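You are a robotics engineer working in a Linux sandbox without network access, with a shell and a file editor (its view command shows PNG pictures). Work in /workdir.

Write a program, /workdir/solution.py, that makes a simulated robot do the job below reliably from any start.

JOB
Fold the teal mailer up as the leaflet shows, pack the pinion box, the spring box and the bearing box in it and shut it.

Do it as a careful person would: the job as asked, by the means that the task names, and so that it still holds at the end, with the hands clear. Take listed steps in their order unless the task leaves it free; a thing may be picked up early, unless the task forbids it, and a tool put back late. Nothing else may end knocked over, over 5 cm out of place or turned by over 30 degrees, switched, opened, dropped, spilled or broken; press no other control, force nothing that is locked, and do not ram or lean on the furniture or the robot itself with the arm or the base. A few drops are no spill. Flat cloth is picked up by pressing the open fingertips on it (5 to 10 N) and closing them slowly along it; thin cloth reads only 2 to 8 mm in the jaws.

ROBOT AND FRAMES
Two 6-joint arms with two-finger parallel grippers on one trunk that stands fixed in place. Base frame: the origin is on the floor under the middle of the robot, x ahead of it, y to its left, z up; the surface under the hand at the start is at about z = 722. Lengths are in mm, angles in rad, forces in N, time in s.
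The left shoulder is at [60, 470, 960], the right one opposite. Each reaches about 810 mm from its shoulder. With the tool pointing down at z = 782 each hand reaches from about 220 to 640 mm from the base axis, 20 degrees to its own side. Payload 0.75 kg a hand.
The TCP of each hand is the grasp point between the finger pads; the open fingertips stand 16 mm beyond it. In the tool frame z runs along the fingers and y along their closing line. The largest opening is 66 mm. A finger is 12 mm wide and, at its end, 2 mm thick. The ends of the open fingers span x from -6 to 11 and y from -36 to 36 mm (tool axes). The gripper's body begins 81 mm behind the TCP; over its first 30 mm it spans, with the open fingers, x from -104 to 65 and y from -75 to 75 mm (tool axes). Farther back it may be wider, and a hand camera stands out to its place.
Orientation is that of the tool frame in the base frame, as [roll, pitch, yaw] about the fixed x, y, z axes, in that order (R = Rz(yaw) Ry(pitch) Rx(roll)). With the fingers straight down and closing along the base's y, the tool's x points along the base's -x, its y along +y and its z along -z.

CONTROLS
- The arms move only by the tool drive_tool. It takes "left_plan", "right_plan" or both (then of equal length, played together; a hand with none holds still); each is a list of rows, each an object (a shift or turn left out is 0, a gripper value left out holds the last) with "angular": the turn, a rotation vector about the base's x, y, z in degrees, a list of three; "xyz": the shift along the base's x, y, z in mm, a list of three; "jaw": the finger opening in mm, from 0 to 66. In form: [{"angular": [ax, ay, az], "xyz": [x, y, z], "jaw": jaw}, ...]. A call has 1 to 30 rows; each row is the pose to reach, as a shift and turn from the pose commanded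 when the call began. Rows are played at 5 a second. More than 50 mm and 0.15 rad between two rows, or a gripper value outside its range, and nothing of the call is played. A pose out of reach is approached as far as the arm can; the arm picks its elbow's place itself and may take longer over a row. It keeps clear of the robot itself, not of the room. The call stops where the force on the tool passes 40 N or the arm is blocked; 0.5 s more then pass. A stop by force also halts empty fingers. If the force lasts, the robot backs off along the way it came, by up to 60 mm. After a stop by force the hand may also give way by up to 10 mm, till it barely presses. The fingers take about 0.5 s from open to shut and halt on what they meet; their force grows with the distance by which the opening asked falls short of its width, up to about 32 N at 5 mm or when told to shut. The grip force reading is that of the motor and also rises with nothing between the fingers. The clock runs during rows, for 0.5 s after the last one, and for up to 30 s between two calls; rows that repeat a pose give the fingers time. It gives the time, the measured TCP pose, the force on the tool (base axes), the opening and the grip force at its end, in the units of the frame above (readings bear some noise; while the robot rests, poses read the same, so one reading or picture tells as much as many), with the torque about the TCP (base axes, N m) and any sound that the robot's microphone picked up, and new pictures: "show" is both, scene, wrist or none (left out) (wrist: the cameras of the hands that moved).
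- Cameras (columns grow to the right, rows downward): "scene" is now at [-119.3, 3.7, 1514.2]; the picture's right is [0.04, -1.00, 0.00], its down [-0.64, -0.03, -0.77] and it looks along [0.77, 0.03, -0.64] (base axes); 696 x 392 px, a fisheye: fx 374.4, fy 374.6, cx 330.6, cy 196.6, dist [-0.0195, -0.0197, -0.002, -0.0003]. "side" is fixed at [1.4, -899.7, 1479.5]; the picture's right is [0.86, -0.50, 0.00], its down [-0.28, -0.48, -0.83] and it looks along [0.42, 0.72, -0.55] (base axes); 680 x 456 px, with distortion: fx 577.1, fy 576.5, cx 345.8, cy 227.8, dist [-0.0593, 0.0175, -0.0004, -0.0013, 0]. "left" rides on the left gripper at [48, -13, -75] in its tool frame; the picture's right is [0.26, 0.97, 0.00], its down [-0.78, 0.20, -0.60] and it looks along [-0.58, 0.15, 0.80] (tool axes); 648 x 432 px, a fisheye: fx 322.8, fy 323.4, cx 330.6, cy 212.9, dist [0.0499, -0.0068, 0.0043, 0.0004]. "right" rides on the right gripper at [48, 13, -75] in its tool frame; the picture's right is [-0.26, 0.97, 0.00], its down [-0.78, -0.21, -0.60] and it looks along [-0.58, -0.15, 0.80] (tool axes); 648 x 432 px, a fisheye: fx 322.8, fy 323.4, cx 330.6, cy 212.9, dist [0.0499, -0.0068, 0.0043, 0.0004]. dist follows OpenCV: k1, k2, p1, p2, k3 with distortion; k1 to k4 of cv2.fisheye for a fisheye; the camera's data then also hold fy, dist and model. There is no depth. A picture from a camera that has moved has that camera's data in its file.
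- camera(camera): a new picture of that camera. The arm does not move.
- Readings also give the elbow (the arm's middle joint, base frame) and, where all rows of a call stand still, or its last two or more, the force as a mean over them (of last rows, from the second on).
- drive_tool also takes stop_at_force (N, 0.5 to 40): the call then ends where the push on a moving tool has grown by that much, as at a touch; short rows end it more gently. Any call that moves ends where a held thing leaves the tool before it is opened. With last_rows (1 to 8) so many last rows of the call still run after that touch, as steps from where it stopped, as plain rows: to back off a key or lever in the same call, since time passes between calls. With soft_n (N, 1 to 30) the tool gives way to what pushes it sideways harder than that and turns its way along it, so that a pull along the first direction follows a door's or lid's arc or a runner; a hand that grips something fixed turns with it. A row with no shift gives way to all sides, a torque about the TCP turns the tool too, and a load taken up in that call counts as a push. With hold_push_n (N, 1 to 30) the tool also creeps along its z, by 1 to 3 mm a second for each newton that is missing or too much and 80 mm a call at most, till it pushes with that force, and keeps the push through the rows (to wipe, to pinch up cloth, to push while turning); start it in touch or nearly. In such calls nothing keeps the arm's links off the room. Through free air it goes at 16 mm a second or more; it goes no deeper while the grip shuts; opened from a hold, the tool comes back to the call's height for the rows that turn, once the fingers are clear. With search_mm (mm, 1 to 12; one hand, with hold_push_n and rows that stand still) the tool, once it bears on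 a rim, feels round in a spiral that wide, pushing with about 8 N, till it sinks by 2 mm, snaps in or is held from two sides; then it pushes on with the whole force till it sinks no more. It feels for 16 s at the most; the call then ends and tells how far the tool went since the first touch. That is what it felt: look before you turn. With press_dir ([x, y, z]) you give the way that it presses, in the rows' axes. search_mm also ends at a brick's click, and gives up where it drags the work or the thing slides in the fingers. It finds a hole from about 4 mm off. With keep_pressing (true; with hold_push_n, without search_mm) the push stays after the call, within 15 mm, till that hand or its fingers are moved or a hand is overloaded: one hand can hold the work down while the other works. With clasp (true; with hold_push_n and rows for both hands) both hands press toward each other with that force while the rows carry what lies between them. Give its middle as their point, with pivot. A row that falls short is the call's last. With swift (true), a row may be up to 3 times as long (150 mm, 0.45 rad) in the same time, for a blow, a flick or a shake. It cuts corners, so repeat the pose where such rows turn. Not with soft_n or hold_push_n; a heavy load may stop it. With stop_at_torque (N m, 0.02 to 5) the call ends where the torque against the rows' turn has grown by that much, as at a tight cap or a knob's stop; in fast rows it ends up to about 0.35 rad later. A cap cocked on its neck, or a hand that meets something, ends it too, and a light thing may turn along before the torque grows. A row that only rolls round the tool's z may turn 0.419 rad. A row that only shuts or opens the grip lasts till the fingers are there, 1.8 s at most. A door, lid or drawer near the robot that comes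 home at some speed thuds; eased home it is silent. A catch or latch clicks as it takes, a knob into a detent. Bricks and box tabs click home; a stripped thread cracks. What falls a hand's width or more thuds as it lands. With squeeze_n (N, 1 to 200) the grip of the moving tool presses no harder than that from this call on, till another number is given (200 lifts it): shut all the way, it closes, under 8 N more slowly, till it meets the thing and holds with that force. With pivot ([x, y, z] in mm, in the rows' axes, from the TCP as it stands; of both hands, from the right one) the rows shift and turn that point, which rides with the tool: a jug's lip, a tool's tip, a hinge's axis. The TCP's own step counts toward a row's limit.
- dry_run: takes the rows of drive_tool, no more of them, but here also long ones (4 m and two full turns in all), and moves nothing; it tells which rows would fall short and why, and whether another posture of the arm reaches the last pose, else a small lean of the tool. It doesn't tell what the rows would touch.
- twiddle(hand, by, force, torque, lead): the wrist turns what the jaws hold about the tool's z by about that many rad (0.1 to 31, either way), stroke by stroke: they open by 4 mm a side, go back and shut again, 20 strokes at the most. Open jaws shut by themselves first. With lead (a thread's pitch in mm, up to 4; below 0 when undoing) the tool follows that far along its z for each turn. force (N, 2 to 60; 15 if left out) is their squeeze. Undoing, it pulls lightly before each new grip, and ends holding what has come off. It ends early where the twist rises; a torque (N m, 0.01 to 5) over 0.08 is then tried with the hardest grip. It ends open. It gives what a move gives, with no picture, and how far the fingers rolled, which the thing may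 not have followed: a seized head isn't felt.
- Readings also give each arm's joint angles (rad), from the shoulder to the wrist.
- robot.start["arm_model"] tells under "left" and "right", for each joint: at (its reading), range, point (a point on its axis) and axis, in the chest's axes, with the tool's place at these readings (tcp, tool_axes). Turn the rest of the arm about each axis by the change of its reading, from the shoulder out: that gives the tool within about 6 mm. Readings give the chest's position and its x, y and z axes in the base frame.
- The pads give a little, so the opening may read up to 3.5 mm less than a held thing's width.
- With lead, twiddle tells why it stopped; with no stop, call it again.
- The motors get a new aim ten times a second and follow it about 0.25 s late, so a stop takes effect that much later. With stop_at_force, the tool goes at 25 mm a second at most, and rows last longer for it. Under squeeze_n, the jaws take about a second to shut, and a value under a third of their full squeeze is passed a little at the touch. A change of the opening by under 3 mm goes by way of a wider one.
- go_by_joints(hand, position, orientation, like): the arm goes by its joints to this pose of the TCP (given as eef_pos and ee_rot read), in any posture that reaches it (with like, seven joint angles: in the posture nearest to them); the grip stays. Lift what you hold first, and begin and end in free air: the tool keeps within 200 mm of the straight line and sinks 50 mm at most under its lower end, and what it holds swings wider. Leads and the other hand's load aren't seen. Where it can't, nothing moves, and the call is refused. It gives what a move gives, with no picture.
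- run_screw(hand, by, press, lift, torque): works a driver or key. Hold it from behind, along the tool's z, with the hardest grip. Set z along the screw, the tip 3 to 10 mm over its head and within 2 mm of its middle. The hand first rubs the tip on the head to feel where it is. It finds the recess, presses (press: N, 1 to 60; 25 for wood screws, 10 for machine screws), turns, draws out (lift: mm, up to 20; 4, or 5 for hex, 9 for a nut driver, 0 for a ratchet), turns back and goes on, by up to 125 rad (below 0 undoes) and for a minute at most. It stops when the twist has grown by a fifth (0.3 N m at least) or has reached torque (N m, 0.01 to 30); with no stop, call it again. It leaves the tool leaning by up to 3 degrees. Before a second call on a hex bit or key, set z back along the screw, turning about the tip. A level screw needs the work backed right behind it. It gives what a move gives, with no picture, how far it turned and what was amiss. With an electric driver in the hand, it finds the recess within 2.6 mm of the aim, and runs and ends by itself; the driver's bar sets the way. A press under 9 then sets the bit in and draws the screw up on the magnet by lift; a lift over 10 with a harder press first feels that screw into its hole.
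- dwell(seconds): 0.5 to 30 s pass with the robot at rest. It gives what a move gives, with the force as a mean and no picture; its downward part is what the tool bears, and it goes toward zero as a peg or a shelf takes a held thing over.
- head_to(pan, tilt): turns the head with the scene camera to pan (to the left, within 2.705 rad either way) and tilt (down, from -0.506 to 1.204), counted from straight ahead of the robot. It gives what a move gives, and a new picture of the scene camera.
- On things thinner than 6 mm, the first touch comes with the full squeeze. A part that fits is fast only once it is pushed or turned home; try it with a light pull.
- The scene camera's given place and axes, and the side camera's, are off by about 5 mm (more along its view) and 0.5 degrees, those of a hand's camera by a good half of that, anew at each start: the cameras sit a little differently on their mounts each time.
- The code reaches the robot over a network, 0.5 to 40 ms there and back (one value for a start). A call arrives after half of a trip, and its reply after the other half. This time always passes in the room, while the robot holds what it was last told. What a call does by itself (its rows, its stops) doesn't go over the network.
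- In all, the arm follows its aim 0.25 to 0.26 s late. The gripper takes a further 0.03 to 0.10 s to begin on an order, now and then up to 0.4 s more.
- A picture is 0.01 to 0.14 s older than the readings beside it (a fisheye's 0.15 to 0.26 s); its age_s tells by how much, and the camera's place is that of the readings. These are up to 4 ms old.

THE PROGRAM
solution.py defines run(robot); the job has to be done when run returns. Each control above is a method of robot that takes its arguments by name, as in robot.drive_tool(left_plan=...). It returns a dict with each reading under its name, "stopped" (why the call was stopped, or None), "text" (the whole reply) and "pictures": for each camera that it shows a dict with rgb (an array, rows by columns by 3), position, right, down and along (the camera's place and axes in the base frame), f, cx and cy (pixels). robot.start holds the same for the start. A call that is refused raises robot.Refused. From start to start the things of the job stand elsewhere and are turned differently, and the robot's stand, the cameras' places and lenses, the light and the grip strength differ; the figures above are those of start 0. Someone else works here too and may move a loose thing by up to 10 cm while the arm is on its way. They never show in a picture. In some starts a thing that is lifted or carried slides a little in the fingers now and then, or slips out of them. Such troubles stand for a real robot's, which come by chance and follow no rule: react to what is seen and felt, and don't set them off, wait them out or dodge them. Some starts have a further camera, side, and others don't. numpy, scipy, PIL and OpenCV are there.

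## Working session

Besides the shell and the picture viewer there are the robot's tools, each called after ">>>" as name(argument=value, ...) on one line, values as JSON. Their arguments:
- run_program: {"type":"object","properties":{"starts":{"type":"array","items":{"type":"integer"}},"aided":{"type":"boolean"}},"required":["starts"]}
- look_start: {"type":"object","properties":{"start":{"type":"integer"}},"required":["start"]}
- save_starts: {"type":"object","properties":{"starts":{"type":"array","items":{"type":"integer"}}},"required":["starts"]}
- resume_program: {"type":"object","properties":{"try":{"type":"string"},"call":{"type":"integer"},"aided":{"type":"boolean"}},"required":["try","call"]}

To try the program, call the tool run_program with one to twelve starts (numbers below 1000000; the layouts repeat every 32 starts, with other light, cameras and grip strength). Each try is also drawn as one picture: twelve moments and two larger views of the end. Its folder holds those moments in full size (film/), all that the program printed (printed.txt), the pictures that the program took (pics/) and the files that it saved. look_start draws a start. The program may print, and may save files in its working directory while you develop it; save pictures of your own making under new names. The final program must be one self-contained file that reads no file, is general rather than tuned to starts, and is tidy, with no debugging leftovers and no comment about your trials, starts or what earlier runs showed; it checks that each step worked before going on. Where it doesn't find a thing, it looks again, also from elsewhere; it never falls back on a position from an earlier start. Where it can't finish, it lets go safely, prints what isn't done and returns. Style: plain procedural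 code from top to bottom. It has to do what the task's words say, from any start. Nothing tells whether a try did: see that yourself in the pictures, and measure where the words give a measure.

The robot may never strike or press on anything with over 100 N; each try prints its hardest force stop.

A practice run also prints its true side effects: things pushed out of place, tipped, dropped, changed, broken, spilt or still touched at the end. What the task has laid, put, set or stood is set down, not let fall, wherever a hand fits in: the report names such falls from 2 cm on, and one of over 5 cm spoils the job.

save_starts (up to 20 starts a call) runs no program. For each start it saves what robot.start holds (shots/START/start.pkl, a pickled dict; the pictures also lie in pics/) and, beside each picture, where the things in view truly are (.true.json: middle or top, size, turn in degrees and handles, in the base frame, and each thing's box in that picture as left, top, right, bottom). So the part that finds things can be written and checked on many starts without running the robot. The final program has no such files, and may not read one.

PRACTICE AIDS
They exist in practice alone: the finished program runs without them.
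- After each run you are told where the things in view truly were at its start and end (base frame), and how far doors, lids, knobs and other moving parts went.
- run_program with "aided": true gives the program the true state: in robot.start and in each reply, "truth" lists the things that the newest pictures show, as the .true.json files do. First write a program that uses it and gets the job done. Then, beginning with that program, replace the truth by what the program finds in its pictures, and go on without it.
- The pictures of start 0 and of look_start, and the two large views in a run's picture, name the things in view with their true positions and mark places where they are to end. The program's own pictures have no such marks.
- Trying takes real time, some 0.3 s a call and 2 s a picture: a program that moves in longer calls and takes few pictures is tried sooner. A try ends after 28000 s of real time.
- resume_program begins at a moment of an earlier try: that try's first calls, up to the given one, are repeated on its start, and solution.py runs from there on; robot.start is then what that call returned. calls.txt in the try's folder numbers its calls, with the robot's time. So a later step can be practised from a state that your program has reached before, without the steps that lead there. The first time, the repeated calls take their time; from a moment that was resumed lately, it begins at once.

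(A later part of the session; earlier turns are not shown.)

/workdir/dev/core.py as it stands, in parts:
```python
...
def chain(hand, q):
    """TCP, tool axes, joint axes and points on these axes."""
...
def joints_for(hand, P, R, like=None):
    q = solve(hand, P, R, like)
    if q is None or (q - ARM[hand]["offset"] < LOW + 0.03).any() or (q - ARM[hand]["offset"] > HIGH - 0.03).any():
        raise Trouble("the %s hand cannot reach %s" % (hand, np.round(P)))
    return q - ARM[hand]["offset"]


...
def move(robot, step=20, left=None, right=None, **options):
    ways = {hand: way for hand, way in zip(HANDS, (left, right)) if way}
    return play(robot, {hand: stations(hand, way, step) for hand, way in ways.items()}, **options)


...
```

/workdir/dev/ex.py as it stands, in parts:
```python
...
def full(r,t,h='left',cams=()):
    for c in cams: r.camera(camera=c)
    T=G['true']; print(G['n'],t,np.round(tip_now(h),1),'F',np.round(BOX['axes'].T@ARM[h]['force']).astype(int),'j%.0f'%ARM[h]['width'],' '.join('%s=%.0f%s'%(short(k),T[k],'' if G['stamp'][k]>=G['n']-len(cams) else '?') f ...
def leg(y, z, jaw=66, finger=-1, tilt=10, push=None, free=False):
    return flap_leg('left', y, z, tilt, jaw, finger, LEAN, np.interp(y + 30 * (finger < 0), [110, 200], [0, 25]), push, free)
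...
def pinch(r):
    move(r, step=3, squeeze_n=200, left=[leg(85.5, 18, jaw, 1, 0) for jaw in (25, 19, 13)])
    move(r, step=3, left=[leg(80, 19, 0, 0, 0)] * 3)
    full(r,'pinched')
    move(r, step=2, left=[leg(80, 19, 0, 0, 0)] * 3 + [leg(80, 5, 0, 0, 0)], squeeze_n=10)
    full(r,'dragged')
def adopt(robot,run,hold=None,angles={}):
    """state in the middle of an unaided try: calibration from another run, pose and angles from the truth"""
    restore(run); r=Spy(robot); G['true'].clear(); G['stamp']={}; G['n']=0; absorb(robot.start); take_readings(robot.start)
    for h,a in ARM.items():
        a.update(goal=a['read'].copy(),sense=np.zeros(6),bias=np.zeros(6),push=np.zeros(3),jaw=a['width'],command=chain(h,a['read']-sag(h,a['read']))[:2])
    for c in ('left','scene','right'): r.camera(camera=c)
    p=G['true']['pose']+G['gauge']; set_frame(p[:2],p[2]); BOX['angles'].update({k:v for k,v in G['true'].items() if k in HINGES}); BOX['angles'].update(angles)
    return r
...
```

>>> resume_program(try="087_start111", call=295, aided=true)

```text
start 111: the program ran to its end; ended at 485 s after 14 calls; force stops 0; side effects: mailer is still touched; mailer left side is still touched; mailer left inner is still touched; picture: runs/097_start111/film.png
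truly, at the start (base frame, mm): teal mailer middle [332.0, 115.0, 723.0], turned -97.0 degrees; pinion box middle [371.0, -190.0, 734.0], turned -85.0 degrees; teal mailer inside top [336.0, 115.0, 725.0], turned -97.0 degrees; spring box middle [451.0, -183.0, 734.0], turned -85.0 degrees; bearing box middle [529.0, -176.0, 734.0], turned -85.0 degrees; order tray middle [451.0, -183.0, 728.0], turned -85.0 degrees; teal mailer back wall middle [414.0, 106.0, 723.0], turned to -0.0 degrees (shut 90.0, open 0.0); teal mailer front wall middle [251.0, 125.0, 723.0], turned to 0.0 degrees (shut 90.0, open 0.0); green club t-shirt middle [367.0, -394.0, 748.0], its own corners (two of the hem, then the upper outer ends) [[473.0, -445.0, 724.0], [379.0, -350.0, 724.0], [376.0, -381.0, 728.0], [411.0, -483.0, 723.0]], the middle of its top edge [301.0, -378.0, 726.0], 22% lying open; teal mailer right outer wall middle [319.0, 2.0, 723.0], turned to -0.0 degrees (shut 90.0, open 0.0); teal mailer left outer wall middle [346.0, 228.0, 723.0], turned to -0.0 degrees (shut 90.0, open 0.0); teal mailer right back ear middle [400.0, 4.0, 723.0], turned to 0.0 degrees (shut 90.0, open 0.0); teal mailer right front ear middle [240.0, 23.0, 723.0], turned to -0.0 degrees (shut 90.0, open 0.0); teal mailer left back ear middle [424.0, 207.0, 723.0], turned to 0.0 degrees (shut 90.0, open 0.0); teal mailer left front ear middle [264.0, 226.0, 723.0], turned to -0.0 degrees (shut 90.0, open 0.0); teal mailer right wall top middle [315.0, -32.0, 723.0], turned to -0.0 degrees (shut 90.0, open 0.0)
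truly, at the end (base frame, mm): teal mailer middle [399.0, 83.0, 723.0], turned -89.0 degrees; pinion box middle [371.0, -190.0, 734.0], turned -85.0 degrees; teal mailer inside top [403.0, 83.0, 725.0], turned -89.0 degrees; spring box middle [451.0, -183.0, 734.0], turned -85.0 degrees; bearing box middle [529.0, -176.0, 734.0], turned -85.0 degrees; teal mailer left front ear middle [368.0, 163.0, 753.0], turned to 89.9 degrees (shut 90.0, open 0.0); teal mailer left inner wall middle [398.0, 149.0, 756.0], turned to 60.3 degrees (shut 90.0, open 0.0); teal mailer left outer wall middle [397.0, 167.0, 754.0], turned to 90.3 degrees (shut 90.0, open 0.0); teal mailer left wall top middle [397.0, 163.0, 784.0], turned to 98.6 degrees (shut 90.0, open 0.0); teal mailer left back ear middle [426.0, 164.0, 752.0], turned to 89.9 degrees (shut 90.0, open 0.0); teal mailer right outer wall middle [400.0, -31.0, 724.0], turned to 0.1 degrees (shut 90.0, open 0.0); teal mailer back wall middle [450.0, 84.0, 754.0], turned to 91.1 degrees (shut 90.0, open 0.0); teal mailer front wall middle [347.0, 83.0, 754.0], turned to 89.3 degrees (shut 90.0, open 0.0); teal mailer right back ear middle [463.0, -15.0, 753.0], turned to -31.4 degrees (shut 90.0, open 0.0); teal mailer right front ear middle [336.0, -16.0, 752.0], turned to -32.9 degrees (shut 90.0, open 0.0); teal mailer right wall top middle [401.0, -64.0, 724.0], turned to 0.0 degrees (shut 90.0, open 0.0)
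truly, parts that move: teal mailer back wall turns from 90 (shut) to 0 (open) degrees: -0 at the start, -0 to 92.7 on the way, 91.1 at the end; teal mailer front wall turns from 90 (shut) to 0 (open) degrees: 0 at the start, 0 to 92.5 on the way, 89.3 at the end; teal mailer right outer wall turns from 90 (shut) to 0 (open) degrees: -0 at the start, -0 to 0.1 on the way, 0.1 at the end; teal mailer left outer wall turns from 90 (shut) to 0 (open) degrees: -0 at the start, -0 to 90.4 on the way, 90.3 at the end; teal mailer right back ear turns from 90 (shut) to 0 (open) degrees: 0 at the start, -31.4 to 0 on the way, -31.4 at the end; teal mailer right front ear turns from 90 (shut) to 0 (open) degrees: -0 at the start, -33 to -0 on the way, -32.9 at the end; teal mailer left back ear turns from 90 (shut) to 0 (open) degrees: 0 at the start, 0 to 90.1 on the way, 89.9 at the end; teal mailer left front ear turns from 90 (shut) to 0 (open) degrees: -0 at the start, -0 to 90 on the way, 89.9 at the end
4 die [-8.2 69.8 61.7] F [-5  7  4] j33 front=89 back=91 LFE=89 LBE=89 LO=89 LT=60 LI=40
[-0.3 -0.8 -0.2] [ 4.2 -1.3  4.8] clock: 477.7
left_eef_pos: [383.7, 156.8, 800.1]
left_ee_rot: [2.936, -0.213, 0.043]
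left_ft_force: [-5.2, 6.5, 4.3]
left_ft_torque: [-0.11, -0.03, -0.06]
left_gripper_width: 33.4
left_grasp_force: 2.0
left_joint angles: [0.773, 0.443, 0.0, 1.925, -0.024, 0.478, -2.327]
left_elbow: [190.1, 342.9, 1205.8]
right_eef_pos: [397.3, 31.2, 733.9]
right_ee_rot: [2.344, -0.009, 2.981]
right_ft_force: [-2.2, -1.0, 21.3]
right_ft_torque: [0.31, 0.1, 0.05]
right_gripper_width: 0.0
right_grasp_force: 24.0
right_joint angles: [0.85, 0.923, 0.0, 1.473, 1.487, 0.398, -0.318]
right_elbow: [241.1, -262.9, 1094.0]
left joints allow a turn about the tool's z of: [0.698, -5.411]
chest position: [-0.4, 0.0, 960.1]
chest axes: [[1.0, 0.0, 0.0003], [0.0, 1.0, 0.0], [-0.0003, 0.0, 1.0]]
head pan, tilt: [0.099, 0.948]
6 down [-10.4  68.8  47.4] F [-4  7  5] j33 front=89 back=91 LFE=90 LBE=90 LO=90 LT=70 LI=57
8 down [-11.9  68.8  39.4] F [-5  7  4] j36 front=89 back=91 LFE=89 LBE=89 LO=87 LT=86 LI=49
10 down [-13.7  70.   29.7] F [-3  8  4] j29 front=89 back=91 LFE=90 LBE=90 LO=90 LT=98 LI=51
12 down [-13.7  68.2  23.3] F [-5  7  4] j34 front=89 back=91 LFE=90 LBE=90 LO=90 LT=98 LI=52
14 down [-12.9  69.8  11.9] F [-4  5  9] j29 front=89 back=91 LFE=90 LBE=90 LO=90 LT=99 LI=60
```

```bash
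cd /workdir && cat > solution.py <<'EOF'
import sys; sys.path.insert(0,'/workdir/dev')
from ex import *
def run(robot):
    r=adopt(robot,'088_start111/m0'); ARM['right']['push']=np.array([0,0,-20.])
    full(r,'die',cams=('left',))
    move(r, step=6, left=[leg(87, 54, 24, 1, 10), leg(86.5, 44, 24, 1, 6)]); full(r,'half',cams=('left',))
    move(r, step=6, left=[leg(86, 29, 31, 1, 0), leg(86, 17, 31, 1, 0)]); full(r,'down',cams=('left',))
    pinch(r); print(HEARD)
EOF
```

```text
(no output)
```

>>> resume_program(try="087_start111", call=295, aided=true)

```text
start 111: the program ran to its end; ended at 487 s after 11 calls; force stops 0; side effects: mailer is still touched; mailer left side is still touched; mailer left inner is still touched; mailer front is still touched; picture: runs/098_start111/film.png
truly, at the start (base frame, mm): teal mailer middle [332.0, 115.0, 723.0], turned -97.0 degrees; pinion box middle [371.0, -190.0, 734.0], turned -85.0 degrees; teal mailer inside top [336.0, 115.0, 725.0], turned -97.0 degrees; spring box middle [451.0, -183.0, 734.0], turned -85.0 degrees; bearing box middle [529.0, -176.0, 734.0], turned -85.0 degrees; order tray middle [451.0, -183.0, 728.0], turned -85.0 degrees; teal mailer back wall middle [414.0, 106.0, 723.0], turned to -0.0 degrees (shut 90.0, open 0.0); teal mailer front wall middle [251.0, 125.0, 723.0], turned to 0.0 degrees (shut 90.0, open 0.0); green club t-shirt middle [367.0, -394.0, 748.0], its own corners (two of the hem, then the upper outer ends) [[473.0, -445.0, 724.0], [379.0, -350.0, 724.0], [376.0, -381.0, 728.0], [411.0, -483.0, 723.0]], the middle of its top edge [301.0, -378.0, 726.0], 22% lying open; teal mailer right outer wall middle [319.0, 2.0, 723.0], turned to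 -0.0 degrees (shut 90.0, open 0.0); teal mailer left outer wall middle [346.0, 228.0, 723.0], turned to -0.0 degrees (shut 90.0, open 0.0); teal mailer right back ear middle [400.0, 4.0, 723.0], turned to 0.0 degrees (shut 90.0, open 0.0); teal mailer right front ear middle [240.0, 23.0, 723.0], turned to -0.0 degrees (shut 90.0, open 0.0); teal mailer left back ear middle [424.0, 207.0, 723.0], turned to 0.0 degrees (shut 90.0, open 0.0); teal mailer left front ear middle [264.0, 226.0, 723.0], turned to -0.0 degrees (shut 90.0, open 0.0); teal mailer right wall top middle [315.0, -32.0, 723.0], turned to -0.0 degrees (shut 90.0, open 0.0)
truly, at the end (base frame, mm): teal mailer middle [399.0, 83.0, 723.0], turned -89.0 degrees; pinion box middle [371.0, -190.0, 734.0], turned -85.0 degrees; teal mailer inside top [403.0, 83.0, 725.0], turned -89.0 degrees; spring box middle [451.0, -183.0, 734.0], turned -85.0 degrees; bearing box middle [529.0, -176.0, 734.0], turned -85.0 degrees; teal mailer left front ear middle [368.0, 163.0, 753.0], turned to 89.8 degrees (shut 90.0, open 0.0); teal mailer left outer wall middle [398.0, 166.0, 754.0], turned to 90.3 degrees (shut 90.0, open 0.0); teal mailer left inner wall middle [398.0, 160.0, 756.0], turned to 100.1 degrees (shut 90.0, open 0.0); teal mailer left wall top middle [398.0, 163.0, 785.0], turned to 80.3 degrees (shut 90.0, open 0.0); teal mailer left back ear middle [426.0, 164.0, 752.0], turned to 89.8 degrees (shut 90.0, open 0.0); teal mailer right outer wall middle [400.0, -31.0, 724.0], turned to 0.1 degrees (shut 90.0, open 0.0); teal mailer back wall middle [450.0, 84.0, 754.0], turned to 91.0 degrees (shut 90.0, open 0.0); teal mailer front wall middle [347.0, 83.0, 754.0], turned to 89.0 degrees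 (shut 90.0, open 0.0); teal mailer right back ear middle [463.0, -15.0, 753.0], turned to -31.4 degrees (shut 90.0, open 0.0); teal mailer right front ear middle [336.0, -17.0, 752.0], turned to -32.9 degrees (shut 90.0, open 0.0); teal mailer right wall top middle [401.0, -65.0, 724.0], turned to 0.0 degrees (shut 90.0, open 0.0)
truly, parts that move: teal mailer back wall turns from 90 (shut) to 0 (open) degrees: -0 at the start, -0 to 91.4 on the way, 91 at the end; teal mailer front wall turns from 90 (shut) to 0 (open) degrees: 0 at the start, 0 to 89.4 on the way, 89 at the end; teal mailer right outer wall turns from 90 (shut) to 0 (open) degrees: -0 at the start, -0 to 0.1 on the way, 0.1 at the end; teal mailer left outer wall turns from 90 (shut) to 0 (open) degrees: -0 at the start, -0 to 90.4 on the way, 90.3 at the end; teal mailer right back ear turns from 90 (shut) to 0 (open) degrees: 0 at the start, -31.4 to 0 on the way, -31.4 at the end; teal mailer right front ear turns from 90 (shut) to 0 (open) degrees: -0 at the start, -32.9 to -0 on the way, -32.9 at the end; teal mailer left back ear turns from 90 (shut) to 0 (open) degrees: 0 at the start, 0 to 89.9 on the way, 89.8 at the end; teal mailer left front ear turns from 90 (shut) to 0 (open) degrees: -0 at the start, -0 to 90 on the way, 89.8 at the end
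4 die [-8.2 69.8 61.7] F [-5  7  4] j33 front=89 back=91 LFE=89 LBE=89 LO=89 LT=60 LI=40
6 half [-11.3  74.   41.9] F [-5  7  4] j24 front=89 back=91 LFE=89 LBE=89 LO=89 LT=97 LI=50
8 down [-13.2  67.7  11.9] F [-5  7  4] j34 front=89 back=91 LFE=90 LBE=90 LO=90 LT=98 LI=56
10 pinched [-12.7  79.9  12.9] F [ 3 -3 -5] j8 front=89 back=91 LFE=90 LBE=90 LO=90 LT=70 LI=110
   NOTE 11 heard: click
11 dragged [-11.9  79.4  10.4] F [-11  11  28] j9 front=89 back=91 LFE=90 LBE=90 LO=90 LT=80 LI=100
['heard: click']
```

```bash
cd /workdir && cat > solution.py <<'EOF'
import sys; sys.path.insert(0,'/workdir/dev')
from ex import *
def run(robot):
    r=adopt(robot,'088_start111/m0'); ARM['right']['push']=np.array([0,0,-20.])
    a=ARM['left']; P,R=leg(87.5,54,33,1)[:2]; q=joints_for('left',P,R,a['read']); a.update(goal=q,sense=np.clip((q-a['read'])/0.002,-1,1),jaw=33.)
    Pc,Rc=chain('left',q-sag('left',q)+a['lag']*a['sense'])[:2]; a['command']=(Pc,Rc)
    move(r, step=6, left=[leg(86.5, 42, 32, 1, 5), leg(86, 29, 31, 1, 0), leg(86, 17, 31, 1, 0)]); full(r,'down',cams=('left',))
EOF
```

```text
(no output)
```

>>> resume_program(try="087_start111", call=295, aided=true)

```text
start 111: the program ran to its end; ended at 481 s after 5 calls; force stops 0; side effects: mailer is still touched; mailer left side is still touched; mailer left inner is still touched; picture: runs/099_start111/film.png
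truly, at the start (base frame, mm): teal mailer middle [332.0, 115.0, 723.0], turned -97.0 degrees; pinion box middle [371.0, -190.0, 734.0], turned -85.0 degrees; teal mailer inside top [336.0, 115.0, 725.0], turned -97.0 degrees; spring box middle [451.0, -183.0, 734.0], turned -85.0 degrees; bearing box middle [529.0, -176.0, 734.0], turned -85.0 degrees; order tray middle [451.0, -183.0, 728.0], turned -85.0 degrees; teal mailer back wall middle [414.0, 106.0, 723.0], turned to -0.0 degrees (shut 90.0, open 0.0); teal mailer front wall middle [251.0, 125.0, 723.0], turned to 0.0 degrees (shut 90.0, open 0.0); green club t-shirt middle [367.0, -394.0, 748.0], its own corners (two of the hem, then the upper outer ends) [[473.0, -445.0, 724.0], [379.0, -350.0, 724.0], [376.0, -381.0, 728.0], [411.0, -483.0, 723.0]], the middle of its top edge [301.0, -378.0, 726.0], 22% lying open; teal mailer right outer wall middle [319.0, 2.0, 723.0], turned to -0.0 degrees (shut 90.0, open 0.0); teal mailer left outer wall middle [346.0, 228.0, 723.0], turned to -0.0 degrees (shut 90.0, open 0.0); teal mailer right back ear middle [400.0, 4.0, 723.0], turned to 0.0 degrees (shut 90.0, open 0.0); teal mailer right front ear middle [240.0, 23.0, 723.0], turned to -0.0 degrees (shut 90.0, open 0.0); teal mailer left back ear middle [424.0, 207.0, 723.0], turned to 0.0 degrees (shut 90.0, open 0.0); teal mailer left front ear middle [264.0, 226.0, 723.0], turned to -0.0 degrees (shut 90.0, open 0.0); teal mailer right wall top middle [315.0, -32.0, 723.0], turned to -0.0 degrees (shut 90.0, open 0.0)
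truly, at the end (base frame, mm): teal mailer middle [399.0, 83.0, 723.0], turned -89.0 degrees; pinion box middle [371.0, -190.0, 734.0], turned -85.0 degrees; teal mailer inside top [403.0, 84.0, 725.0], turned -89.0 degrees; spring box middle [451.0, -183.0, 734.0], turned -85.0 degrees; bearing box middle [529.0, -176.0, 734.0], turned -85.0 degrees; teal mailer left inner wall middle [398.0, 147.0, 760.0], turned to 85.2 degrees (shut 90.0, open 0.0); teal mailer left outer wall middle [397.0, 167.0, 754.0], turned to 90.0 degrees (shut 90.0, open 0.0); teal mailer left front ear middle [368.0, 163.0, 753.0], turned to 89.5 degrees (shut 90.0, open 0.0); teal mailer left wall top middle [397.0, 163.0, 786.0], turned to 68.8 degrees (shut 90.0, open 0.0); teal mailer left back ear middle [426.0, 164.0, 752.0], turned to 89.5 degrees (shut 90.0, open 0.0); teal mailer right outer wall middle [400.0, -31.0, 724.0], turned to 0.1 degrees (shut 90.0, open 0.0); teal mailer back wall middle [449.0, 84.0, 754.0], turned to 91.4 degrees (shut 90.0, open 0.0); teal mailer front wall middle [347.0, 83.0, 754.0], turned to 89.4 degrees (shut 90.0, open 0.0); teal mailer right back ear middle [463.0, -15.0, 753.0], turned to -31.4 degrees (shut 90.0, open 0.0); teal mailer right front ear middle [336.0, -16.0, 752.0], turned to -32.9 degrees (shut 90.0, open 0.0); teal mailer right wall top middle [401.0, -64.0, 724.0], turned to 0.0 degrees (shut 90.0, open 0.0)
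truly, parts that move: teal mailer back wall turns from 90 (shut) to 0 (open) degrees: -0 at the start, -0 to 91.4 on the way, 91.4 at the end; teal mailer front wall turns from 90 (shut) to 0 (open) degrees: 0 at the start, 0 to 89.4 on the way, 89.4 at the end; teal mailer right outer wall turns from 90 (shut) to 0 (open) degrees: -0 at the start, -0 to 0.1 on the way, 0.1 at the end; teal mailer left outer wall turns from 90 (shut) to 0 (open) degrees: -0 at the start, -0 to 90 on the way, 90 at the end; teal mailer right back ear turns from 90 (shut) to 0 (open) degrees: 0 at the start, -31.4 to 0 on the way, -31.4 at the end; teal mailer right front ear turns from 90 (shut) to 0 (open) degrees: -0 at the start, -32.9 to -0 on the way, -32.9 at the end; teal mailer left back ear turns from 90 (shut) to 0 (open) degrees: 0 at the start, 0 to 89.5 on the way, 89.5 at the end; teal mailer left front ear turns from 90 (shut) to 0 (open) degrees: -0 at the start, -0 to 89.5 on the way, 89.5 at the end
5 down [-0.9 70.1 26.1] F [-4  9  8] j29 front=89 back=91 LFE=90 LBE=90 LO=90 LT=69 LI=85
```

```bash
cd /workdir && cat > solution.py <<'EOF'
import sys; sys.path.insert(0,'/workdir/dev')
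from ex import *
def run(robot):
    r=adopt(robot,'088_start111/m0'); ARM['right']['push']=np.array([0,0,-20.])
    a=ARM['left']; P,R=leg(87.5,54,33,1)[:2]; q=joints_for('left',P,R,a['read']); a.update(goal=q,sense=np.clip((q-a['read'])/0.002,-1,1),jaw=33.)
    Pc,Rc=chain('left',q-sag('left',q)+a['lag']*a['sense'])[:2]; a['command']=(Pc,Rc)
    move(r, step=4, left=[leg(87, 54, 24, 1, 10), leg(86.5, 40, 24, 1, 5)]); full(r,'half',cams=('left',))
    move(r, step=6, left=[leg(86, 29, 31, 1, 0), leg(86, 17, 31, 1, 0)]); full(r,'down',cams=('left',))
EOF
```

```text
(no output)
```

>>> resume_program(try="087_start111", call=295, aided=true)

```text
start 111: the program ran to its end; ended at 482 s after 7 calls; force stops 0; side effects: mailer is still touched; mailer left side is still touched; mailer left inner is still touched; picture: runs/100_start111/film.png
truly, at the start (base frame, mm): teal mailer middle [332.0, 115.0, 723.0], turned -97.0 degrees; pinion box middle [371.0, -190.0, 734.0], turned -85.0 degrees; teal mailer inside top [336.0, 115.0, 725.0], turned -97.0 degrees; spring box middle [451.0, -183.0, 734.0], turned -85.0 degrees; bearing box middle [529.0, -176.0, 734.0], turned -85.0 degrees; order tray middle [451.0, -183.0, 728.0], turned -85.0 degrees; teal mailer back wall middle [414.0, 106.0, 723.0], turned to -0.0 degrees (shut 90.0, open 0.0); teal mailer front wall middle [251.0, 125.0, 723.0], turned to 0.0 degrees (shut 90.0, open 0.0); green club t-shirt middle [367.0, -394.0, 748.0], its own corners (two of the hem, then the upper outer ends) [[473.0, -445.0, 724.0], [379.0, -350.0, 724.0], [376.0, -381.0, 728.0], [411.0, -483.0, 723.0]], the middle of its top edge [301.0, -378.0, 726.0], 22% lying open; teal mailer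 right outer wall middle [319.0, 2.0, 723.0], turned to -0.0 degrees (shut 90.0, open 0.0); teal mailer left outer wall middle [346.0, 228.0, 723.0], turned to -0.0 degrees (shut 90.0, open 0.0); teal mailer right back ear middle [400.0, 4.0, 723.0], turned to 0.0 degrees (shut 90.0, open 0.0); teal mailer right front ear middle [240.0, 23.0, 723.0], turned to -0.0 degrees (shut 90.0, open 0.0); teal mailer left back ear middle [424.0, 207.0, 723.0], turned to 0.0 degrees (shut 90.0, open 0.0); teal mailer left front ear middle [264.0, 226.0, 723.0], turned to -0.0 degrees (shut 90.0, open 0.0); teal mailer right wall top middle [315.0, -32.0, 723.0], turned to -0.0 degrees (shut 90.0, open 0.0)
truly, at the end (base frame, mm): teal mailer middle [399.0, 83.0, 723.0], turned -89.0 degrees; pinion box middle [371.0, -190.0, 734.0], turned -85.0 degrees; teal mailer inside top [403.0, 83.0, 725.0], turned -89.0 degrees; spring box middle [451.0, -183.0, 734.0], turned -85.0 degrees; bearing box middle [529.0, -176.0, 734.0], turned -85.0 degrees; teal mailer left inner wall middle [398.0, 146.0, 757.0], turned to 53.5 degrees (shut 90.0, open 0.0); teal mailer left outer wall middle [398.0, 166.0, 754.0], turned to 90.4 degrees (shut 90.0, open 0.0); teal mailer left front ear middle [369.0, 163.0, 753.0], turned to 90.0 degrees (shut 90.0, open 0.0); teal mailer left wall top middle [398.0, 163.0, 784.0], turned to 99.1 degrees (shut 90.0, open 0.0); teal mailer left back ear middle [426.0, 164.0, 752.0], turned to 90.0 degrees (shut 90.0, open 0.0); teal mailer right outer wall middle [400.0, -31.0, 724.0], turned to 0.1 degrees (shut 90.0, open 0.0); teal mailer back wall middle [450.0, 84.0, 754.0], turned to 91.2 degrees (shut 90.0, open 0.0); teal mailer front wall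 middle [347.0, 83.0, 754.0], turned to 89.3 degrees (shut 90.0, open 0.0); teal mailer right back ear middle [463.0, -15.0, 753.0], turned to -31.4 degrees (shut 90.0, open 0.0); teal mailer right front ear middle [336.0, -16.0, 752.0], turned to -32.9 degrees (shut 90.0, open 0.0); teal mailer right wall top middle [401.0, -65.0, 724.0], turned to 0.0 degrees (shut 90.0, open 0.0)
truly, parts that move: teal mailer back wall turns from 90 (shut) to 0 (open) degrees: -0 at the start, -0 to 91.4 on the way, 91.2 at the end; teal mailer front wall turns from 90 (shut) to 0 (open) degrees: 0 at the start, 0 to 89.4 on the way, 89.3 at the end; teal mailer right outer wall turns from 90 (shut) to 0 (open) degrees: -0 at the start, -0 to 0.1 on the way, 0.1 at the end; teal mailer left outer wall turns from 90 (shut) to 0 (open) degrees: -0 at the start, -0 to 90.4 on the way, 90.4 at the end; teal mailer right back ear turns from 90 (shut) to 0 (open) degrees: 0 at the start, -31.4 to 0 on the way, -31.4 at the end; teal mailer right front ear turns from 90 (shut) to 0 (open) degrees: -0 at the start, -32.9 to -0 on the way, -32.9 at the end; teal mailer left back ear turns from 90 (shut) to 0 (open) degrees: 0 at the start, 0 to 90.4 on the way, 90 at the end; teal mailer left front ear turns from 90 (shut) to 0 (open) degrees: -0 at the start, -0 to 90 on the way, 90 at the end
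5 half [-3.  73.5 48.4] F [-8 11  7] j22 front=89 back=91 LFE=89 LBE=90 LO=88 LT=96 LI=36
7 down [-0.7 69.5 24.9] F [-3  5  9] j29 front=89 back=91 LFE=90 LBE=90 LO=90 LT=99 LI=54
```

```bash
cd /workdir
sed -n 1,45p dev/see.py; sed -n '/== 6/,/== 7/p' runs/086_start0/log.txt | cut -c1-170; sed -n '/== 4/,/== 5/p' runs/086_start0/log.txt | cut -c1-150 | tail -8;  sed -n '/== 4/,/== 7/p' runs/086_start27/log.txt | cut -c1-150 | grep -E "crease|squared|front="
```

```text
from model import *
import cv2

TABLE = 722.0
TIP = np.array([2.0, 0, 16])
BOX = {"angles": {name: 0.0 for name in HINGES}}
HEAD = {"shift": np.zeros(6)}
EAR = [(54.3, 80), (110.3, 80), (109, 103.5), (95, 129), (54.3, 129)]
OUTLINES = {"base": [(-51.5, -83), (51.5, -83), (51.5, 83), (-51.5, 83)],
            "front": [(-112.5, -82), (-51.5, -82), (-51.5, 82), (-112.5, 82),
                      (-112.5, 10), (-108.3, 8.7), (-103, 0), (-108.3, -8.7), (-112.5, -10)],
            "back": [(51.5, -82), (112.5, -82), (112.5, 82), (51.5, 82)],
            "lid": [(112.5, -74), (212, -74), (212, 74), (112.5, 74)],
            "tuck": [(212, -68.5), (246, -68.5), (260.5, -62.5), (266.5, -48), (266.5, 48), (260.5, 62.5), (246, 68.5), (212, 68.5)]}
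for side, s in SIDES.items():
    for part, corners in (("back ear", EAR), ("front ear", [(-x, y) for x, y in EAR[::-1]]),
                          ("wing", [(114.5, 74), (204.5, 74), (187, 125.5), (157, 125.5), (145, 117.5),
                                    (130, 104.5), (119, 90), (114.5, 77)]),
                          ("outer", [(-52.8, 83.3), (52.8, 83.3), (52.8, 144.5), (-52.8, 144.5)]),
                          ("top", [(-52.8, 144.5), (52.8, 144.5), (52.8, 151.5), (-52.8, 151.5)]),
                          ("inner", [(-49.3, 151.5), (49.3, 151.5), (46, 211), (-46, 211)])):
        OUTLINES[side + " " + part] = [(x, s * y) for x, y in corners[::s]]
PANELS = list(OUTLINES)


def lineage(name):
    return [name] + (lineage(HINGES[name][0]) if name in HINGES else [])


def chart_blank():
    """A map of the flat blank by panel, and points along the panels' edges."""
    chart, points = np.full((600, 600), 255, np.uint8), []
    for index, name in enumerate(PANELS):
        cv2.fillPoly(chart, [np.int32((np.array(OUTLINES[name]) + 300) * 16)], index, shift=4)
    for index, name in enumerate(PANELS):
        corners = np.array(OUTLINES[name], float)
        for a, b in zip(corners, np.roll(corners, -1, 0)):
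            length = np.linalg.norm(b - a)
            out = np.array([b[1] - a[1], a[0] - b[0]]) / length
            for p in (a + (b - a) * t / length for t in np.arange(2.5, length - 2.4, 4)):
                beyond = chart[tuple(np.int32(np.round(p + 2 * out + 300))[::-1])]
                hinged = beyond < 255 and (lineage(name)[1:2] == [PANELS[beyond]] or lineage(PANELS[beyond])[1:2] == [name])
                if abs(p[0]) > 13 or abs(p[1]) < 200:
                    points.append([*p, *out, index, not hinged])
    return chart, np.array(points)
== 6 the left wall
   222 scooped [-11 166  63] F [ 8  0 -7] j66 LO=11 LT=5 LI=18 box(-0,-1,0)
   224 curled [-13  12  82] F [-6  4  6] j66 LO=90 LT=74 LI=33 box(-0,-1,0)
  231 look sl (398,86,1) s0.87 err [-1.1 -0.8 -0.3] LO=45/nan | LI=15
   233 front squared [-54  20  44] F [-9 11  5] j0 front=93 LO=46 LT=36 box(1,1,0)
   235 back squared [ 63  21 203] F [ 11 -11   2] j0 back=93 box(1,1,0)
  240 look sl (398,86,1) s0.88 err [-0.5 -1.  -0.3] front=93/92 back=91/92 LFE=83/88 LBE=83/88 | 
   243 upright [-12  97  80] F [-4  6  3] j66 LO=85 LT=46 box(1,1,0)
   244 die [-12  72  64] F [-9 11 12] j33 LT=71 LI=25 box(1,1,0)
   NOTE 245 stopped in row 5 (left hand): the force on the tool passed its limit at 41 N (the readings are from after the stop); the commanded pose is now the measured on
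Trying again: stopped in row 5 (left hand): the force on the tool passed its limit at 41 N (the readings are from after the stop); the commanded pose is now the measured 
  253 look sl (399,85,1) s0.89 err [-0.4  0.  -0.6] LFE=83/88 LBE=83/88 LO=48/nan | LO=90 LT=37 LI=15
   255 front squared [-54  22  42] F [-6 10  4] j0 LO=49 box(0,-0,1)
   257 back squared [ 61  21 199] F [ 11 -12   1] j0 lid=-1 box(0,-0,1)
  262 look sl (399,84,1) s0.89 err [-0.7 -0.6 -0.6] front=93/92 back=90/92 LFE=83/88 | lid=-4
   265 upright [-12  99  80] F [-5  7  1] j66 LO=84 LT=46 box(1,1,1)
   266 die [-12  73  65] F [-9 12 15] j33 LT=72 LI=24 box(1,1,1)
   NOTE 267 stopped in row 4 (left hand): the force on the tool passed its limit at 42 N (the readings are from after the stop); the commanded pose is now the measured on
Trying again: stopped in row 4 (left hand): the force on the tool passed its limit at 42 N (the readings are from after the stop); the commanded pose is now the measured 
  275 look sl (400,83,1) s0.91 err [-0.4 -0.1  0.2] LFE=83/88 LBE=83/88 LO=49/nan | LO=90 LT=38 LI=15
   277 front squared [-54  21  43] F [-7  8  4] j0 LO=50 box(0,0,-0)
   279 back squared [ 60  23 197] F [ 12 -12   1] j0 lid=-0 box(0,0,-0)
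  284 look sl (400,82,1) s0.91 err [-0.6 -0.7  0.2] front=93/92 back=90/92 LFE=83/88 LBE=83/88 | lid=-4
   286 upright [-12  97  76] F [-5  7  2] j66 LO=88 LT=46 box(1,1,-0)
   287 die [-12  73  56] F [-4  7  4] j33 LT=85 LI=26 box(1,1,-0)
   NOTE 288 stopped in row 8 (left hand): the held thing left the tool; the commanded pose is now the measured one
   289 down [-12  70  17] F [-5  6  4] j31 LT=98 LI=57 box(1,1,-0)
   291 pinched [-11  80  19] F [ 3 -6 -2] j8 LT=69 LI=111 box(1,1,-0)
   292 dragged [-11  80  18] F [-12  10  28] j8 LT=76 LI=104 box(1,1,-0)
   294 pinched [-12  80  17] F [ 5 -8  0] j8 LT=79 LI=101 box(1,1,-0)
   NOTE 295 heard: click
   295 dragged [-10  80  11] F [-6  7 16] j9 front=89 box(2,1,-0)
   300 seated [-13  76  66] F [ 2 -2 15] j0 LT=94 LI=85 box(2,-0,-0)
  306 look sl (401,83,0) s0.91 err [-0.5  0.8 -0.5] LO=88/nan | 
MARK m6 call 308 t=518
== 7 turning the mailer round
   181 crease 10 140 [-4 18 42] F [-1  0 13] j25 front=140 LFE=-11 RFE=-14 box(-1,1,0)
   182 crease 16 142 [-3 18 41] F [-1  1 16] j24 LFE=-17 RFE=-21 box(-1,1,0)
   183 crease 21 147 [-1 19 37] F [-4  3 20] j24 front=147 LFE=-28 RFE=-33 box(-1,1,0)
   184 crease 25 156 [ 1 19 30] F [-3  1 21] j24 front=157 LFE=-63 RFE=-63 box(-1,1,0)
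   185 crease 28 160 [ 2 20 26] F [-7  5 28] j24 front=161 LFE=-78 RFE=-78 box(-1,1,0)
  189 look sl (399,85,1) s0.94 err [ 2.1 -0.  -0.6] front=92/92 LFE=-37/-40 RFE=-38/-40 | front=92 LFE=-40 RFE=-40
MARK m4 call 190 t=267
== 5 the left ears
   194 rolled [-76  31  22] F [ 0 -2 19] j58 front=38 back=84 box(0,-1,-0)
  199 look sl (393,108,1) s0.93 err [ 0.1  1.  -0. ] front=14/14 | front=14
   213 up [-38  21  55] F [ 1 -8 -2] j49 front=79 box(1,-1,0)
   215 crease 10 140 [-9 21 39] F [-2 -2 15] j26 front=136 RFE=-14 box(1,-1,-1)
   216 crease 16 140 [-10  22  37] F [-3 -1 18] j25 LFE=-7 RFE=-22 box(1,-1,-1)
   217 crease 21 142 [-9 22 36] F [-5  2 22] j25 front=140 LFE=-10 RFE=-27 box(1,-1,-1)
   218 crease 25 146 [-7 21 33] F [-8  5 25] j25 front=144 LFE=-21 RFE=-40 box(1,-1,-1)
  222 look sl (393,108,1) s0.82 err [-0.1  0.8  0.5] front=111/83 LFE=-9/-7 RFE=-23/-17 | front=83 LFE=-7 RFE=-17
  227 look sr (389,109,-0) s0.72 err [-4.   1.6 -0.3] front=110/83 RFE=-24/-17 | 
  245 look sl (393,109,0) s0.68 err [-1.   0.9  0.1] front=110/83 back=81/83 LBE=80/82 RFE=-24/-17 | LBE=82
   248 ear over [-32  57  21] F [ 7 -2 -6] j0 front=73 LFE=148 box(1,-1,-0)
  253 look sl (394,110,0) s0.85 err [-1.   1.2  0.3] front=74/73 LFE=88/90 RFE=-24/-17 | LFE=90
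   268 front squared [-54  21  43] F [-9 10  6] j0 front=93 LO=46 LT=29 box(1,-0,-0)
   270 back squared [ 61  22 199] F [ 11 -11   0] j0 front=83 back=93 box(1,-0,-0)
  275 look sl (393,110,0) s0.85 err [-1.8  0.1  0.2] front=103/83 back=90/92 LBE=82/88 | LBE=88
  300 look sl (393,109,0) s0.87 err [-1.8  0.9  0.4] front=103/83 LO=88/nan | LT=88 LI=92
```

```bash
cd /workdir && for s in 0 27 25 3 16; do echo "-- $s"; sed -n '/== 17/,$p' runs/086_start$s/log.txt | grep -vE "trim|NOTE" | sed 's/box(.*//' | cut -c1-140; done; cat dev/lid_ok.py
```

```text
-- 0
== 17 shutting the lid
  555 look sl (385,103,1) s0.86 err [-0.4  0.9 -0.9]  | 
   557 tuck held [ 57  16 170] F [ 2 -1  3] j2 lid=5 
   558 tuck bent [ 76  14 163] F [-4  9  8] j2 lid=-9 tuck=95 
  562 look sl (388,102,1) s0.90 err [ 2.5 -0.3 -0.1] tuck=46/48 | lid=2 tuck=48
   566 corner miss [1 0 0] [-13  15 122] F [-9 10  2] j63 back=91 lid=45 tuck=72 
   567 corner miss [8 6 1] [-17  10 107] F [-11   9   4] j58 tuck=85 
   568 corner miss [2 5 3] [-12  10 101] F [ 3 -5  0] j50 tuck=111 
   569 corner miss [-1  5  1] [-12  10 100] F [ 6 -9  1] j40 lid=48 tuck=126 
   570 corner miss [-2  4  0] [-14  11  95] F [ 5 -8  1] j37 lid=53 tuck=129 
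   571 corner miss [-3  3 -2] [-18  11  88] F [ 6 -8  0] j36 lid=59 
   572 corner miss [-5  4 -4] [-20  11  83] F [ 2 -2  6] j36 lid=64 
   573 released [-44  15  69] F [ 1 -1  5] j60 lid=79 tuck=98 
   574 lid (80, 70, 5, 66, 3) [-50  14  70] F [-4  7  4] j66 lid=83 
   575 lid (90, 74, 0, 66, 4) [-53  14  62] F [-5  8  8] j66 lid=91 tuck=88 
   576 lid (92, 80, 0, 66, 10) [-53  14  62] F [ 8 -6 12] j66  
  582 look sl (386,103,2) s0.77 err [-0.  -0.3 -0.1] lid=87/91 tuck=83/88 | 
MARK m17 call 586 t=1063
-- 27
== 17 shutting the lid
  562 look sl (388,101,-0) s0.88 err [-0.7  0.6 -0.2]  | 
   566 tuck held [ 58  17 174] F [ 11 -10   0] j2 lid=1 
   567 tuck bent [ 75  15 161] F [-4  8  5] j2 lid=-11 tuck=97 
  571 look sl (390,102,0) s0.95 err [0.3 1.2 0.3] tuck=49/48 | lid=1 tuck=48
   575 corner miss [ 1 -1 -3] [-14  16 125] F [-8  7  2] j63 back=91 lid=37 tuck=79 
   576 corner miss [ 2  1 -3] [-11  14 111] F [ 1 -1  7] j57 lid=40 tuck=94 
   577 corner miss [ 2  1 -4] [-13  14 109] F [ 6 -7  0] j49 lid=43 tuck=101 
   579 corner miss [-5  1  1] [ -7  14 100] F [ 7 -7  1] j45 tuck=125 
   580 corner miss [-5  1  1] [-10  14  93] F [ 6 -7 -2] j36 lid=51 tuck=135 
   582 corner miss [-3 -1 -4] [-18  16  90] F [ 8 -9 -2] j35 lid=56 tuck=131 
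   584 corner miss [ 0 -1 -2] [-25  16  81] F [ 5 -6  0] j37 lid=65 tuck=125 
   585 released [-39  17  70] F [-3  6  3] j60 lid=75 tuck=99 
   586 lid (80, 70, 5, 66, 3) [-50  18  67] F [-4  6  4] j66 lid=84 tuck=94 
   587 lid (90, 74, 0, 66, 4) [-54  18  62] F [-5  9  9] j66 lid=91 tuck=88 
   588 lid (92, 80, 0, 66, 10) [-54  18  61] F [ 7 -4  9] j66  
  594 look sl (383,105,3) s0.76 err [-1.   4.6  0.8] lid=88/89 tuck=82/90 | 
MARK m17 call 598 t=1067
-- 25
== 17 shutting the lid
  525 look sl (388,101,-1) s0.82 err [0.1 0.1 0.1]  | 
   528 tuck held [ 58  14 173] F [0 0 3] j2 lid=4 
   529 tuck bent [ 74  14 161] F [-5  7  7] j2 lid=-10 tuck=97 
  533 look sl (389,100,0) s0.89 err [ 1.5 -0.3  1. ] tuck=47/48 | lid=2 tuck=48
   536 corner miss [ 1 -1 -1] [-13  16 123] F [-7  5  4] j63 lid=42 tuck=74 
   537 corner miss [4 1 0] [-12  14 107] F [-8  8  3] j57 tuck=93 
   538 corner miss [ 2  1 -1] [-12  14 105] F [ 7 -7  1] j49 lid=46 tuck=105 
   539 corner miss [ 1  1 -1] [-13  14 102] F [ 4 -6  1] j39 tuck=120 
   540 corner miss [-1  2 -1] [-14  13  96] F [ 4 -7  0] j38 lid=52 tuck=123 
   541 corner miss [-3  1 -2] [-17  14  88] F [ 5 -8  0] j40 lid=57 
   542 corner miss [-6  0 -5] [-19  14  84] F [ 4 -2  1] j36 lid=62 
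   543 released [-38  16  78] F [1 2 1] j60 lid=69 tuck=103 
   544 lid (80, 70, 5, 66, 3) [-51  17  69] F [-4  8  4] j66 lid=83 tuck=96 
   545 lid (90, 74, 0, 66, 4) [-53  17  62] F [-6  8  8] j66 lid=91 tuck=88 
   546 lid (92, 80, 0, 66, 10) [-53  17  61] F [ 8 -6  7] j66  
  552 look sl (388,102,1) s0.73 err [1.9 0.2 0.5] lid=86/91 tuck=83/88 | back=91
MARK m17 call 556 t=1002
-- 3
== 17 shutting the lid
  517 look sl (386,103,1) s0.85 err [-0.3  0.1  0.2]  | 
   521 tuck held [ 59  15 173] F [ 0  0 -1] j2 lid=-0 
   522 tuck bent [ 75  12 161] F [-5  5  6] j2 lid=-11 tuck=97 
  526 look sl (389,103,1) s0.95 err [0.9 0.1 0.6] tuck=48/48 | lid=2 tuck=48
   532 corner miss [ 1 -1  0] [-13  16 122] F [-8  9  2] j62 back=91 lid=41 tuck=78 
   533 corner miss [3 3 0] [-12  13 108] F [-7  5  4] j58 tuck=96 
   534 corner miss [2 3 0] [-12  13 104] F [ 7 -8  1] j49 lid=46 tuck=108 
   535 corner miss [0 2 0] [-12  13 101] F [ 7 -9  0] j41 tuck=122 
   536 corner miss [ 0  3 -1] [-16  12  95] F [ 5 -8  1] j38 lid=52 tuck=125 
   538 corner miss [-2  2  0] [-18  13  86] F [-5  5  7] j37 lid=61 
   542 corner miss [-4  2 -1] [-21  13  81] F [ 3 -5  2] j35 lid=66 tuck=132 
   543 released [-41  16  73] F [-3  7  4] j60 lid=74 tuck=102 
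   544 lid (80, 70, 5, 66, 3) [-49  17  69] F [-5  7  3] j66 lid=82 tuck=96 
   545 lid (90, 74, 0, 66, 4) [-52  17  63] F [-6  9 10] j66 lid=91 tuck=88 
   546 lid (92, 80, 0, 66, 10) [-52  17  62] F [ 9 -6 10] j66  
  552 look sl (382,103,2) s0.71 err [-0.4 -0.   0. ] lid=88/90 tuck=84/90 | 
MARK m17 call 556 t=1012
-- 16
== 17 shutting the lid
  547 look sl (389,101,-0) s0.85 err [-0.4  1.9 -0.9]  | 
   552 tuck held [ 58  14 174] F [ 13 -11   0] j2  
   553 tuck bent [ 76  14 160] F [-6  9  7] j2 back=85 lid=-12 tuck=98 
  557 look sl (390,102,0) s0.90 err [ 0.8  2.7 -0.6] tuck=49/49 | lid=0 tuck=49
   560 corner miss [-2  0  0] [-10  15 122] F [-10  10   3] j63 back=91 lid=39 tuck=82 
   561 corner miss [ 3  5 -3] [-11  10 111] F [-11   9   6] j55 tuck=93 
   562 corner miss [ 4  5 -2] [-14  10 107] F [ 7 -9  0] j49 lid=46 tuck=100 
   563 corner miss [ 1  5 -2] [-13  10 103] F [ 6 -6  1] j41 tuck=115 
   564 corner miss [ 0  5 -3] [-16  10  97] F [ 4 -6 -1] j41 lid=51 
   565 corner miss [-3  5 -4] [-18  10  90] F [ 5 -8  1] j37 lid=57 tuck=122 
   566 corner miss [-5  5 -7] [-20  10  86] F [ 4 -4  2] j36 lid=61 
   567 released [-38  12  79] F [1 1 0] j61 lid=68 tuck=104 
   568 lid (80, 70, 5, 66, 3) [-49  14  71] F [-4  6  3] j66 lid=81 tuck=97 
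   569 lid (90, 74, 0, 66, 4) [-53  14  61] F [-5  7  5] j66 lid=91 tuck=88 
   570 lid (92, 80, 0, 66, 10) [-54  14  61] F [10 -7  3] j66  
  576 look sl (388,101,1) s0.80 err [ 0.2  1.5 -0. ] lid=87/91 tuck=82/88 | 
MARK m17 call 580 t=1043
import sys; sys.path.insert(0,'/workdir/dev')
from dv import *
from job import *
from dv import say, trim
def run(robot):
    r=init(robot,7,'059_start7/a'); h='left'
    leg = tuck_leg
    move(r, step=30, left=[tip_to([0,15,235],orient(0,30,90),66), tip_to([50,15,225],orient(0,20,90),66,finger=-33), leg(-12,49,28,20)])
    trim(r, ["left"], 2)
    move(r, step=12, left=[leg(*st) for st in ((5,49,28,15),(22,49,28,10,66,1),(36,52,28,3,66,1),(42,75,28,-3,62,2))]); say(r,'75',h)
    for st in ((49,96,28,54),(53,108,28,60),(58,115,28,62),(66,115,26,64),(73,110,22,66)):
        move(r, step=8, left=[corner_leg(*st)]); say(r, str(st), 'left')
    look(r,'side'); mark('d')
    for st in ((72,66,15,60,2),(80,70,5,66,3),(90,74,0,66,4),(92,74,0,66,10)):
        move(r, step=10, left=[lid_leg(*st)]); say(r, str(st), 'left')
    look(r,'side'); mark('e')
    move(r,step=10,left=[tip_to([-20,15,160],orient(0,0,90),66,finger=33)]); say(r,'off',h); look(r,'side'); unhold(r)
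    take_readings(r.dwell(seconds=10)); look(r,'side')
```

```bash
cd /workdir && python3 - <<'EOF'
import re,glob,numpy as np
for d in sorted(glob.glob('/workdir/runs/086_start*'))+sorted(glob.glob('/workdir/runs/074_start*')):
    L=open(d+'/log.txt').read().split('\n'); out=[]; 
    for l in L:
        m=re.match(r'\s+(\d+) crease (\d+) (\d+) \[(.*?)\] F \[(.*?)\] j(\d+) (.*?)(box|$)',l)
        if m:
            t=re.search(r'(front|back)=(\d+)',m[7])
            if m[2]=='10': out.append('|')
            if int(m[2])>=21: out.append('%s:%s/%s F%.0f'%(m[2],m[3],t[2] if t else '-',np.linalg.norm(list(map(float,m[5].split())))))
    print(d[-11:],' '.join(out))
EOF
cat runs/087_start117/printed.txt | cut -c1-200; grep -l "Trying" runs/087_*/printed.txt; grep -h -E "Trying|Trouble" runs/086_*/log.txt runs/087_*/printed.txt | cut -c1-120 | sort | uniq -c
```

```text
/086_start0 | 21:140/- F12 25:140/146 F14 28:141/- F14 30:142/- F20 30:146/153 F23 32:149/156 F25 32:150/- F29 | 21:147/147 F21 25:156/157 F21 28:160/161 F29
086_start16 | 21:140/- F11 25:140/146 F14 28:140/- F16 30:144/150 F18 30:149/154 F19 32:154/158 F24 32:154/- F30 | 21:143/142 F16 25:147/146 F21 28:152/151 F24 30:160/160 F18
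086_start18 | 21:140/144 F12 25:140/- F13 28:141/148 F14 30:144/- F20 30:149/154 F23 32:152/- F26 32:153/158 F29 | 21:141/- F17 25:143/142 F21 28:147/145 F23 30:150/149 F26 30:160/160 F24
086_start20 | 21:140/143 F10 25:140/- F12 28:141/147 F13 30:146/150 F17 30:152/156 F22 32:155/- F27 | 21:147/145 F17 25:152/150 F22 28:161/159 F18
086_start25 | 21:140/145 F12 25:140/- F13 28:140/148 F14 30:140/- F17 30:142/- F18 32:150/157 F21 32:152/- F31 | 21:146/144 F15 25:150/147 F18 28:155/153 F21 30:162/160 F19
086_start26 | 21:140/- F12 25:140/147 F13 28:142/- F16 30:151/156 F22 30:153/- F28 | 21:142/141 F17 25:145/- F21 28:149/148 F23 30:155/155 F23 30:161/161 F25
086_start27 | 21:140/- F10 25:140/146 F15 28:141/- F16 30:144/150 F20 30:149/154 F23 32:151/- F25 32:152/- F29 | 21:142/140 F23 25:146/144 F27
086_start28 | 21:140/- F11 25:140/146 F13 28:143/- F13 30:151/156 F22 30:153/- F29 | 21:143/142 F17 25:146/145 F20 28:150/150 F23 30:159/159 F21
/086_start3 | 21:140/- F12 25:140/148 F13 28:140/- F18 30:143/152 F18 30:150/157 F23 32:150/- F30 | 21:141/141 F16 25:144/- F19 28:147/147 F21 30:152/152 F24 30:159/160 F20
086_start30 | 21:140/- F11 25:142/147 F13 28:150/153 F21 30:155/158 F27 | 21:148/145 F16 25:152/150 F20 28:160/159 F17
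/086_start7 | 21:140/143 F12 25:140/- F13 28:141/148 F13 30:144/- F19 30:149/154 F23 32:153/158 F24 32:154/- F27 | 21:144/142 F17 25:150/148 F22 28:160/158 F22
/086_start9 | 21:140/- F14 25:141/147 F14 28:143/- F17 30:150/155 F22 30:153/- F29 | 21:143/141 F17 25:146/145 F21 28:151/150 F23 30:160/159 F22
/074_start1 | 21:140/144 F13 25:140/- F15 28:141/148 F16 30:145/151 F21 30:149/155 F24 32:151/- F30 | 21:148/145 F19 25:154/152 F23 28:162/160 F21
074_start12 | 21:140/148 F14 25:145/151 F17 28:154/159 F24 30:155/- F31 | 21:141/138 F19 25:143/- F21 28:150/148 F22 30:153/152 F28
074_start15 | 21:140/145 F11 25:140/- F14 28:141/149 F14 30:145/152 F19 30:151/156 F22 32:152/- F29 | 21:141/140 F17 25:143/- F18 28:145/145 F22 30:148/- F23 30:151/151 F24 32:160/160 F22
074_start16 | 21:140/143 F12 25:140/- F14 28:141/147 F15 30:143/- F17 30:150/155 F21 32:154/158 F23 32:154/- F29 | 21:141/- F12 25:143/142 F17 28:147/146 F21 30:151/150 F22 30:159/158 F19
074_start17 | 21:140/143 F12 25:140/- F15 28:140/147 F14 30:141/- F15 30:144/151 F19 32:150/157 F24 32:151/- F28 | 21:146/144 F20 25:151/149 F24 28:160/159 F21
074_start18 | 21:140/144 F11 25:140/- F15 28:140/147 F15 30:142/- F16 30:146/152 F22 32:151/156 F22 32:153/- F28 | 21:144/142 F18 25:149/147 F21 28:158/157 F22
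074_start19 | 21:140/144 F11 25:140/147 F15 28:140/- F18 30:140/- F17 30:140/- F17 32:143/150 F20 32:149/155 F24 32:150/- F30 | 21:140/137 F18 25:140/- F18 28:141/- F20 30:141/- F21 30:143/141 F22 32:146/144 F24 32:148/148 F26 32:154/153 F24
074_start20 | 21:140/- F11 25:140/145 F12 28:141/- F14 30:143/149 F18 30:148/153 F22 32:153/157 F23 32:154/- F29 | 21:151/148 F21 25:160/158 F19
074_start22 | 21:140/- F13 25:140/146 F14 28:141/- F15 30:143/150 F19 30:149/155 F21 32:152/- F26 32:153/- F28 | 21:146/145 F20 25:154/153 F24 28:162/161 F21
/074_start5 | 21:140/- F14 25:140/148 F15 28:140/- F17 30:140/- F17 30:142/151 F20 32:146/155 F20 32:149/- F25 32:149/- F28 | 21:146/146 F21 25:153/154 F22 28:160/161 F24
Trying again: stopped in row 1 (right hand): the force on the tool passed its limit at 40 N (the readings are from after the stop); the commanded pose is now the measured one
The mailer is folded, packed and shut.
runs/087_start111/printed.txt
runs/087_start117/printed.txt
      2 Trouble with the left wall: the side wall does not latch
      1 Trying again: stopped in row 1 (right hand): the force on the tool passed its limit at 40 N (the readings are from after
      1 Trying again: stopped in row 4 (left hand): the force on the tool passed its limit at 42 N (the readings are from after 
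      1 Trying again: stopped in row 5 (left hand): the force on the tool passed its limit at 41 N (the readings are from after 
      5 Trying again: the side flap is curled too far to be rolled
```

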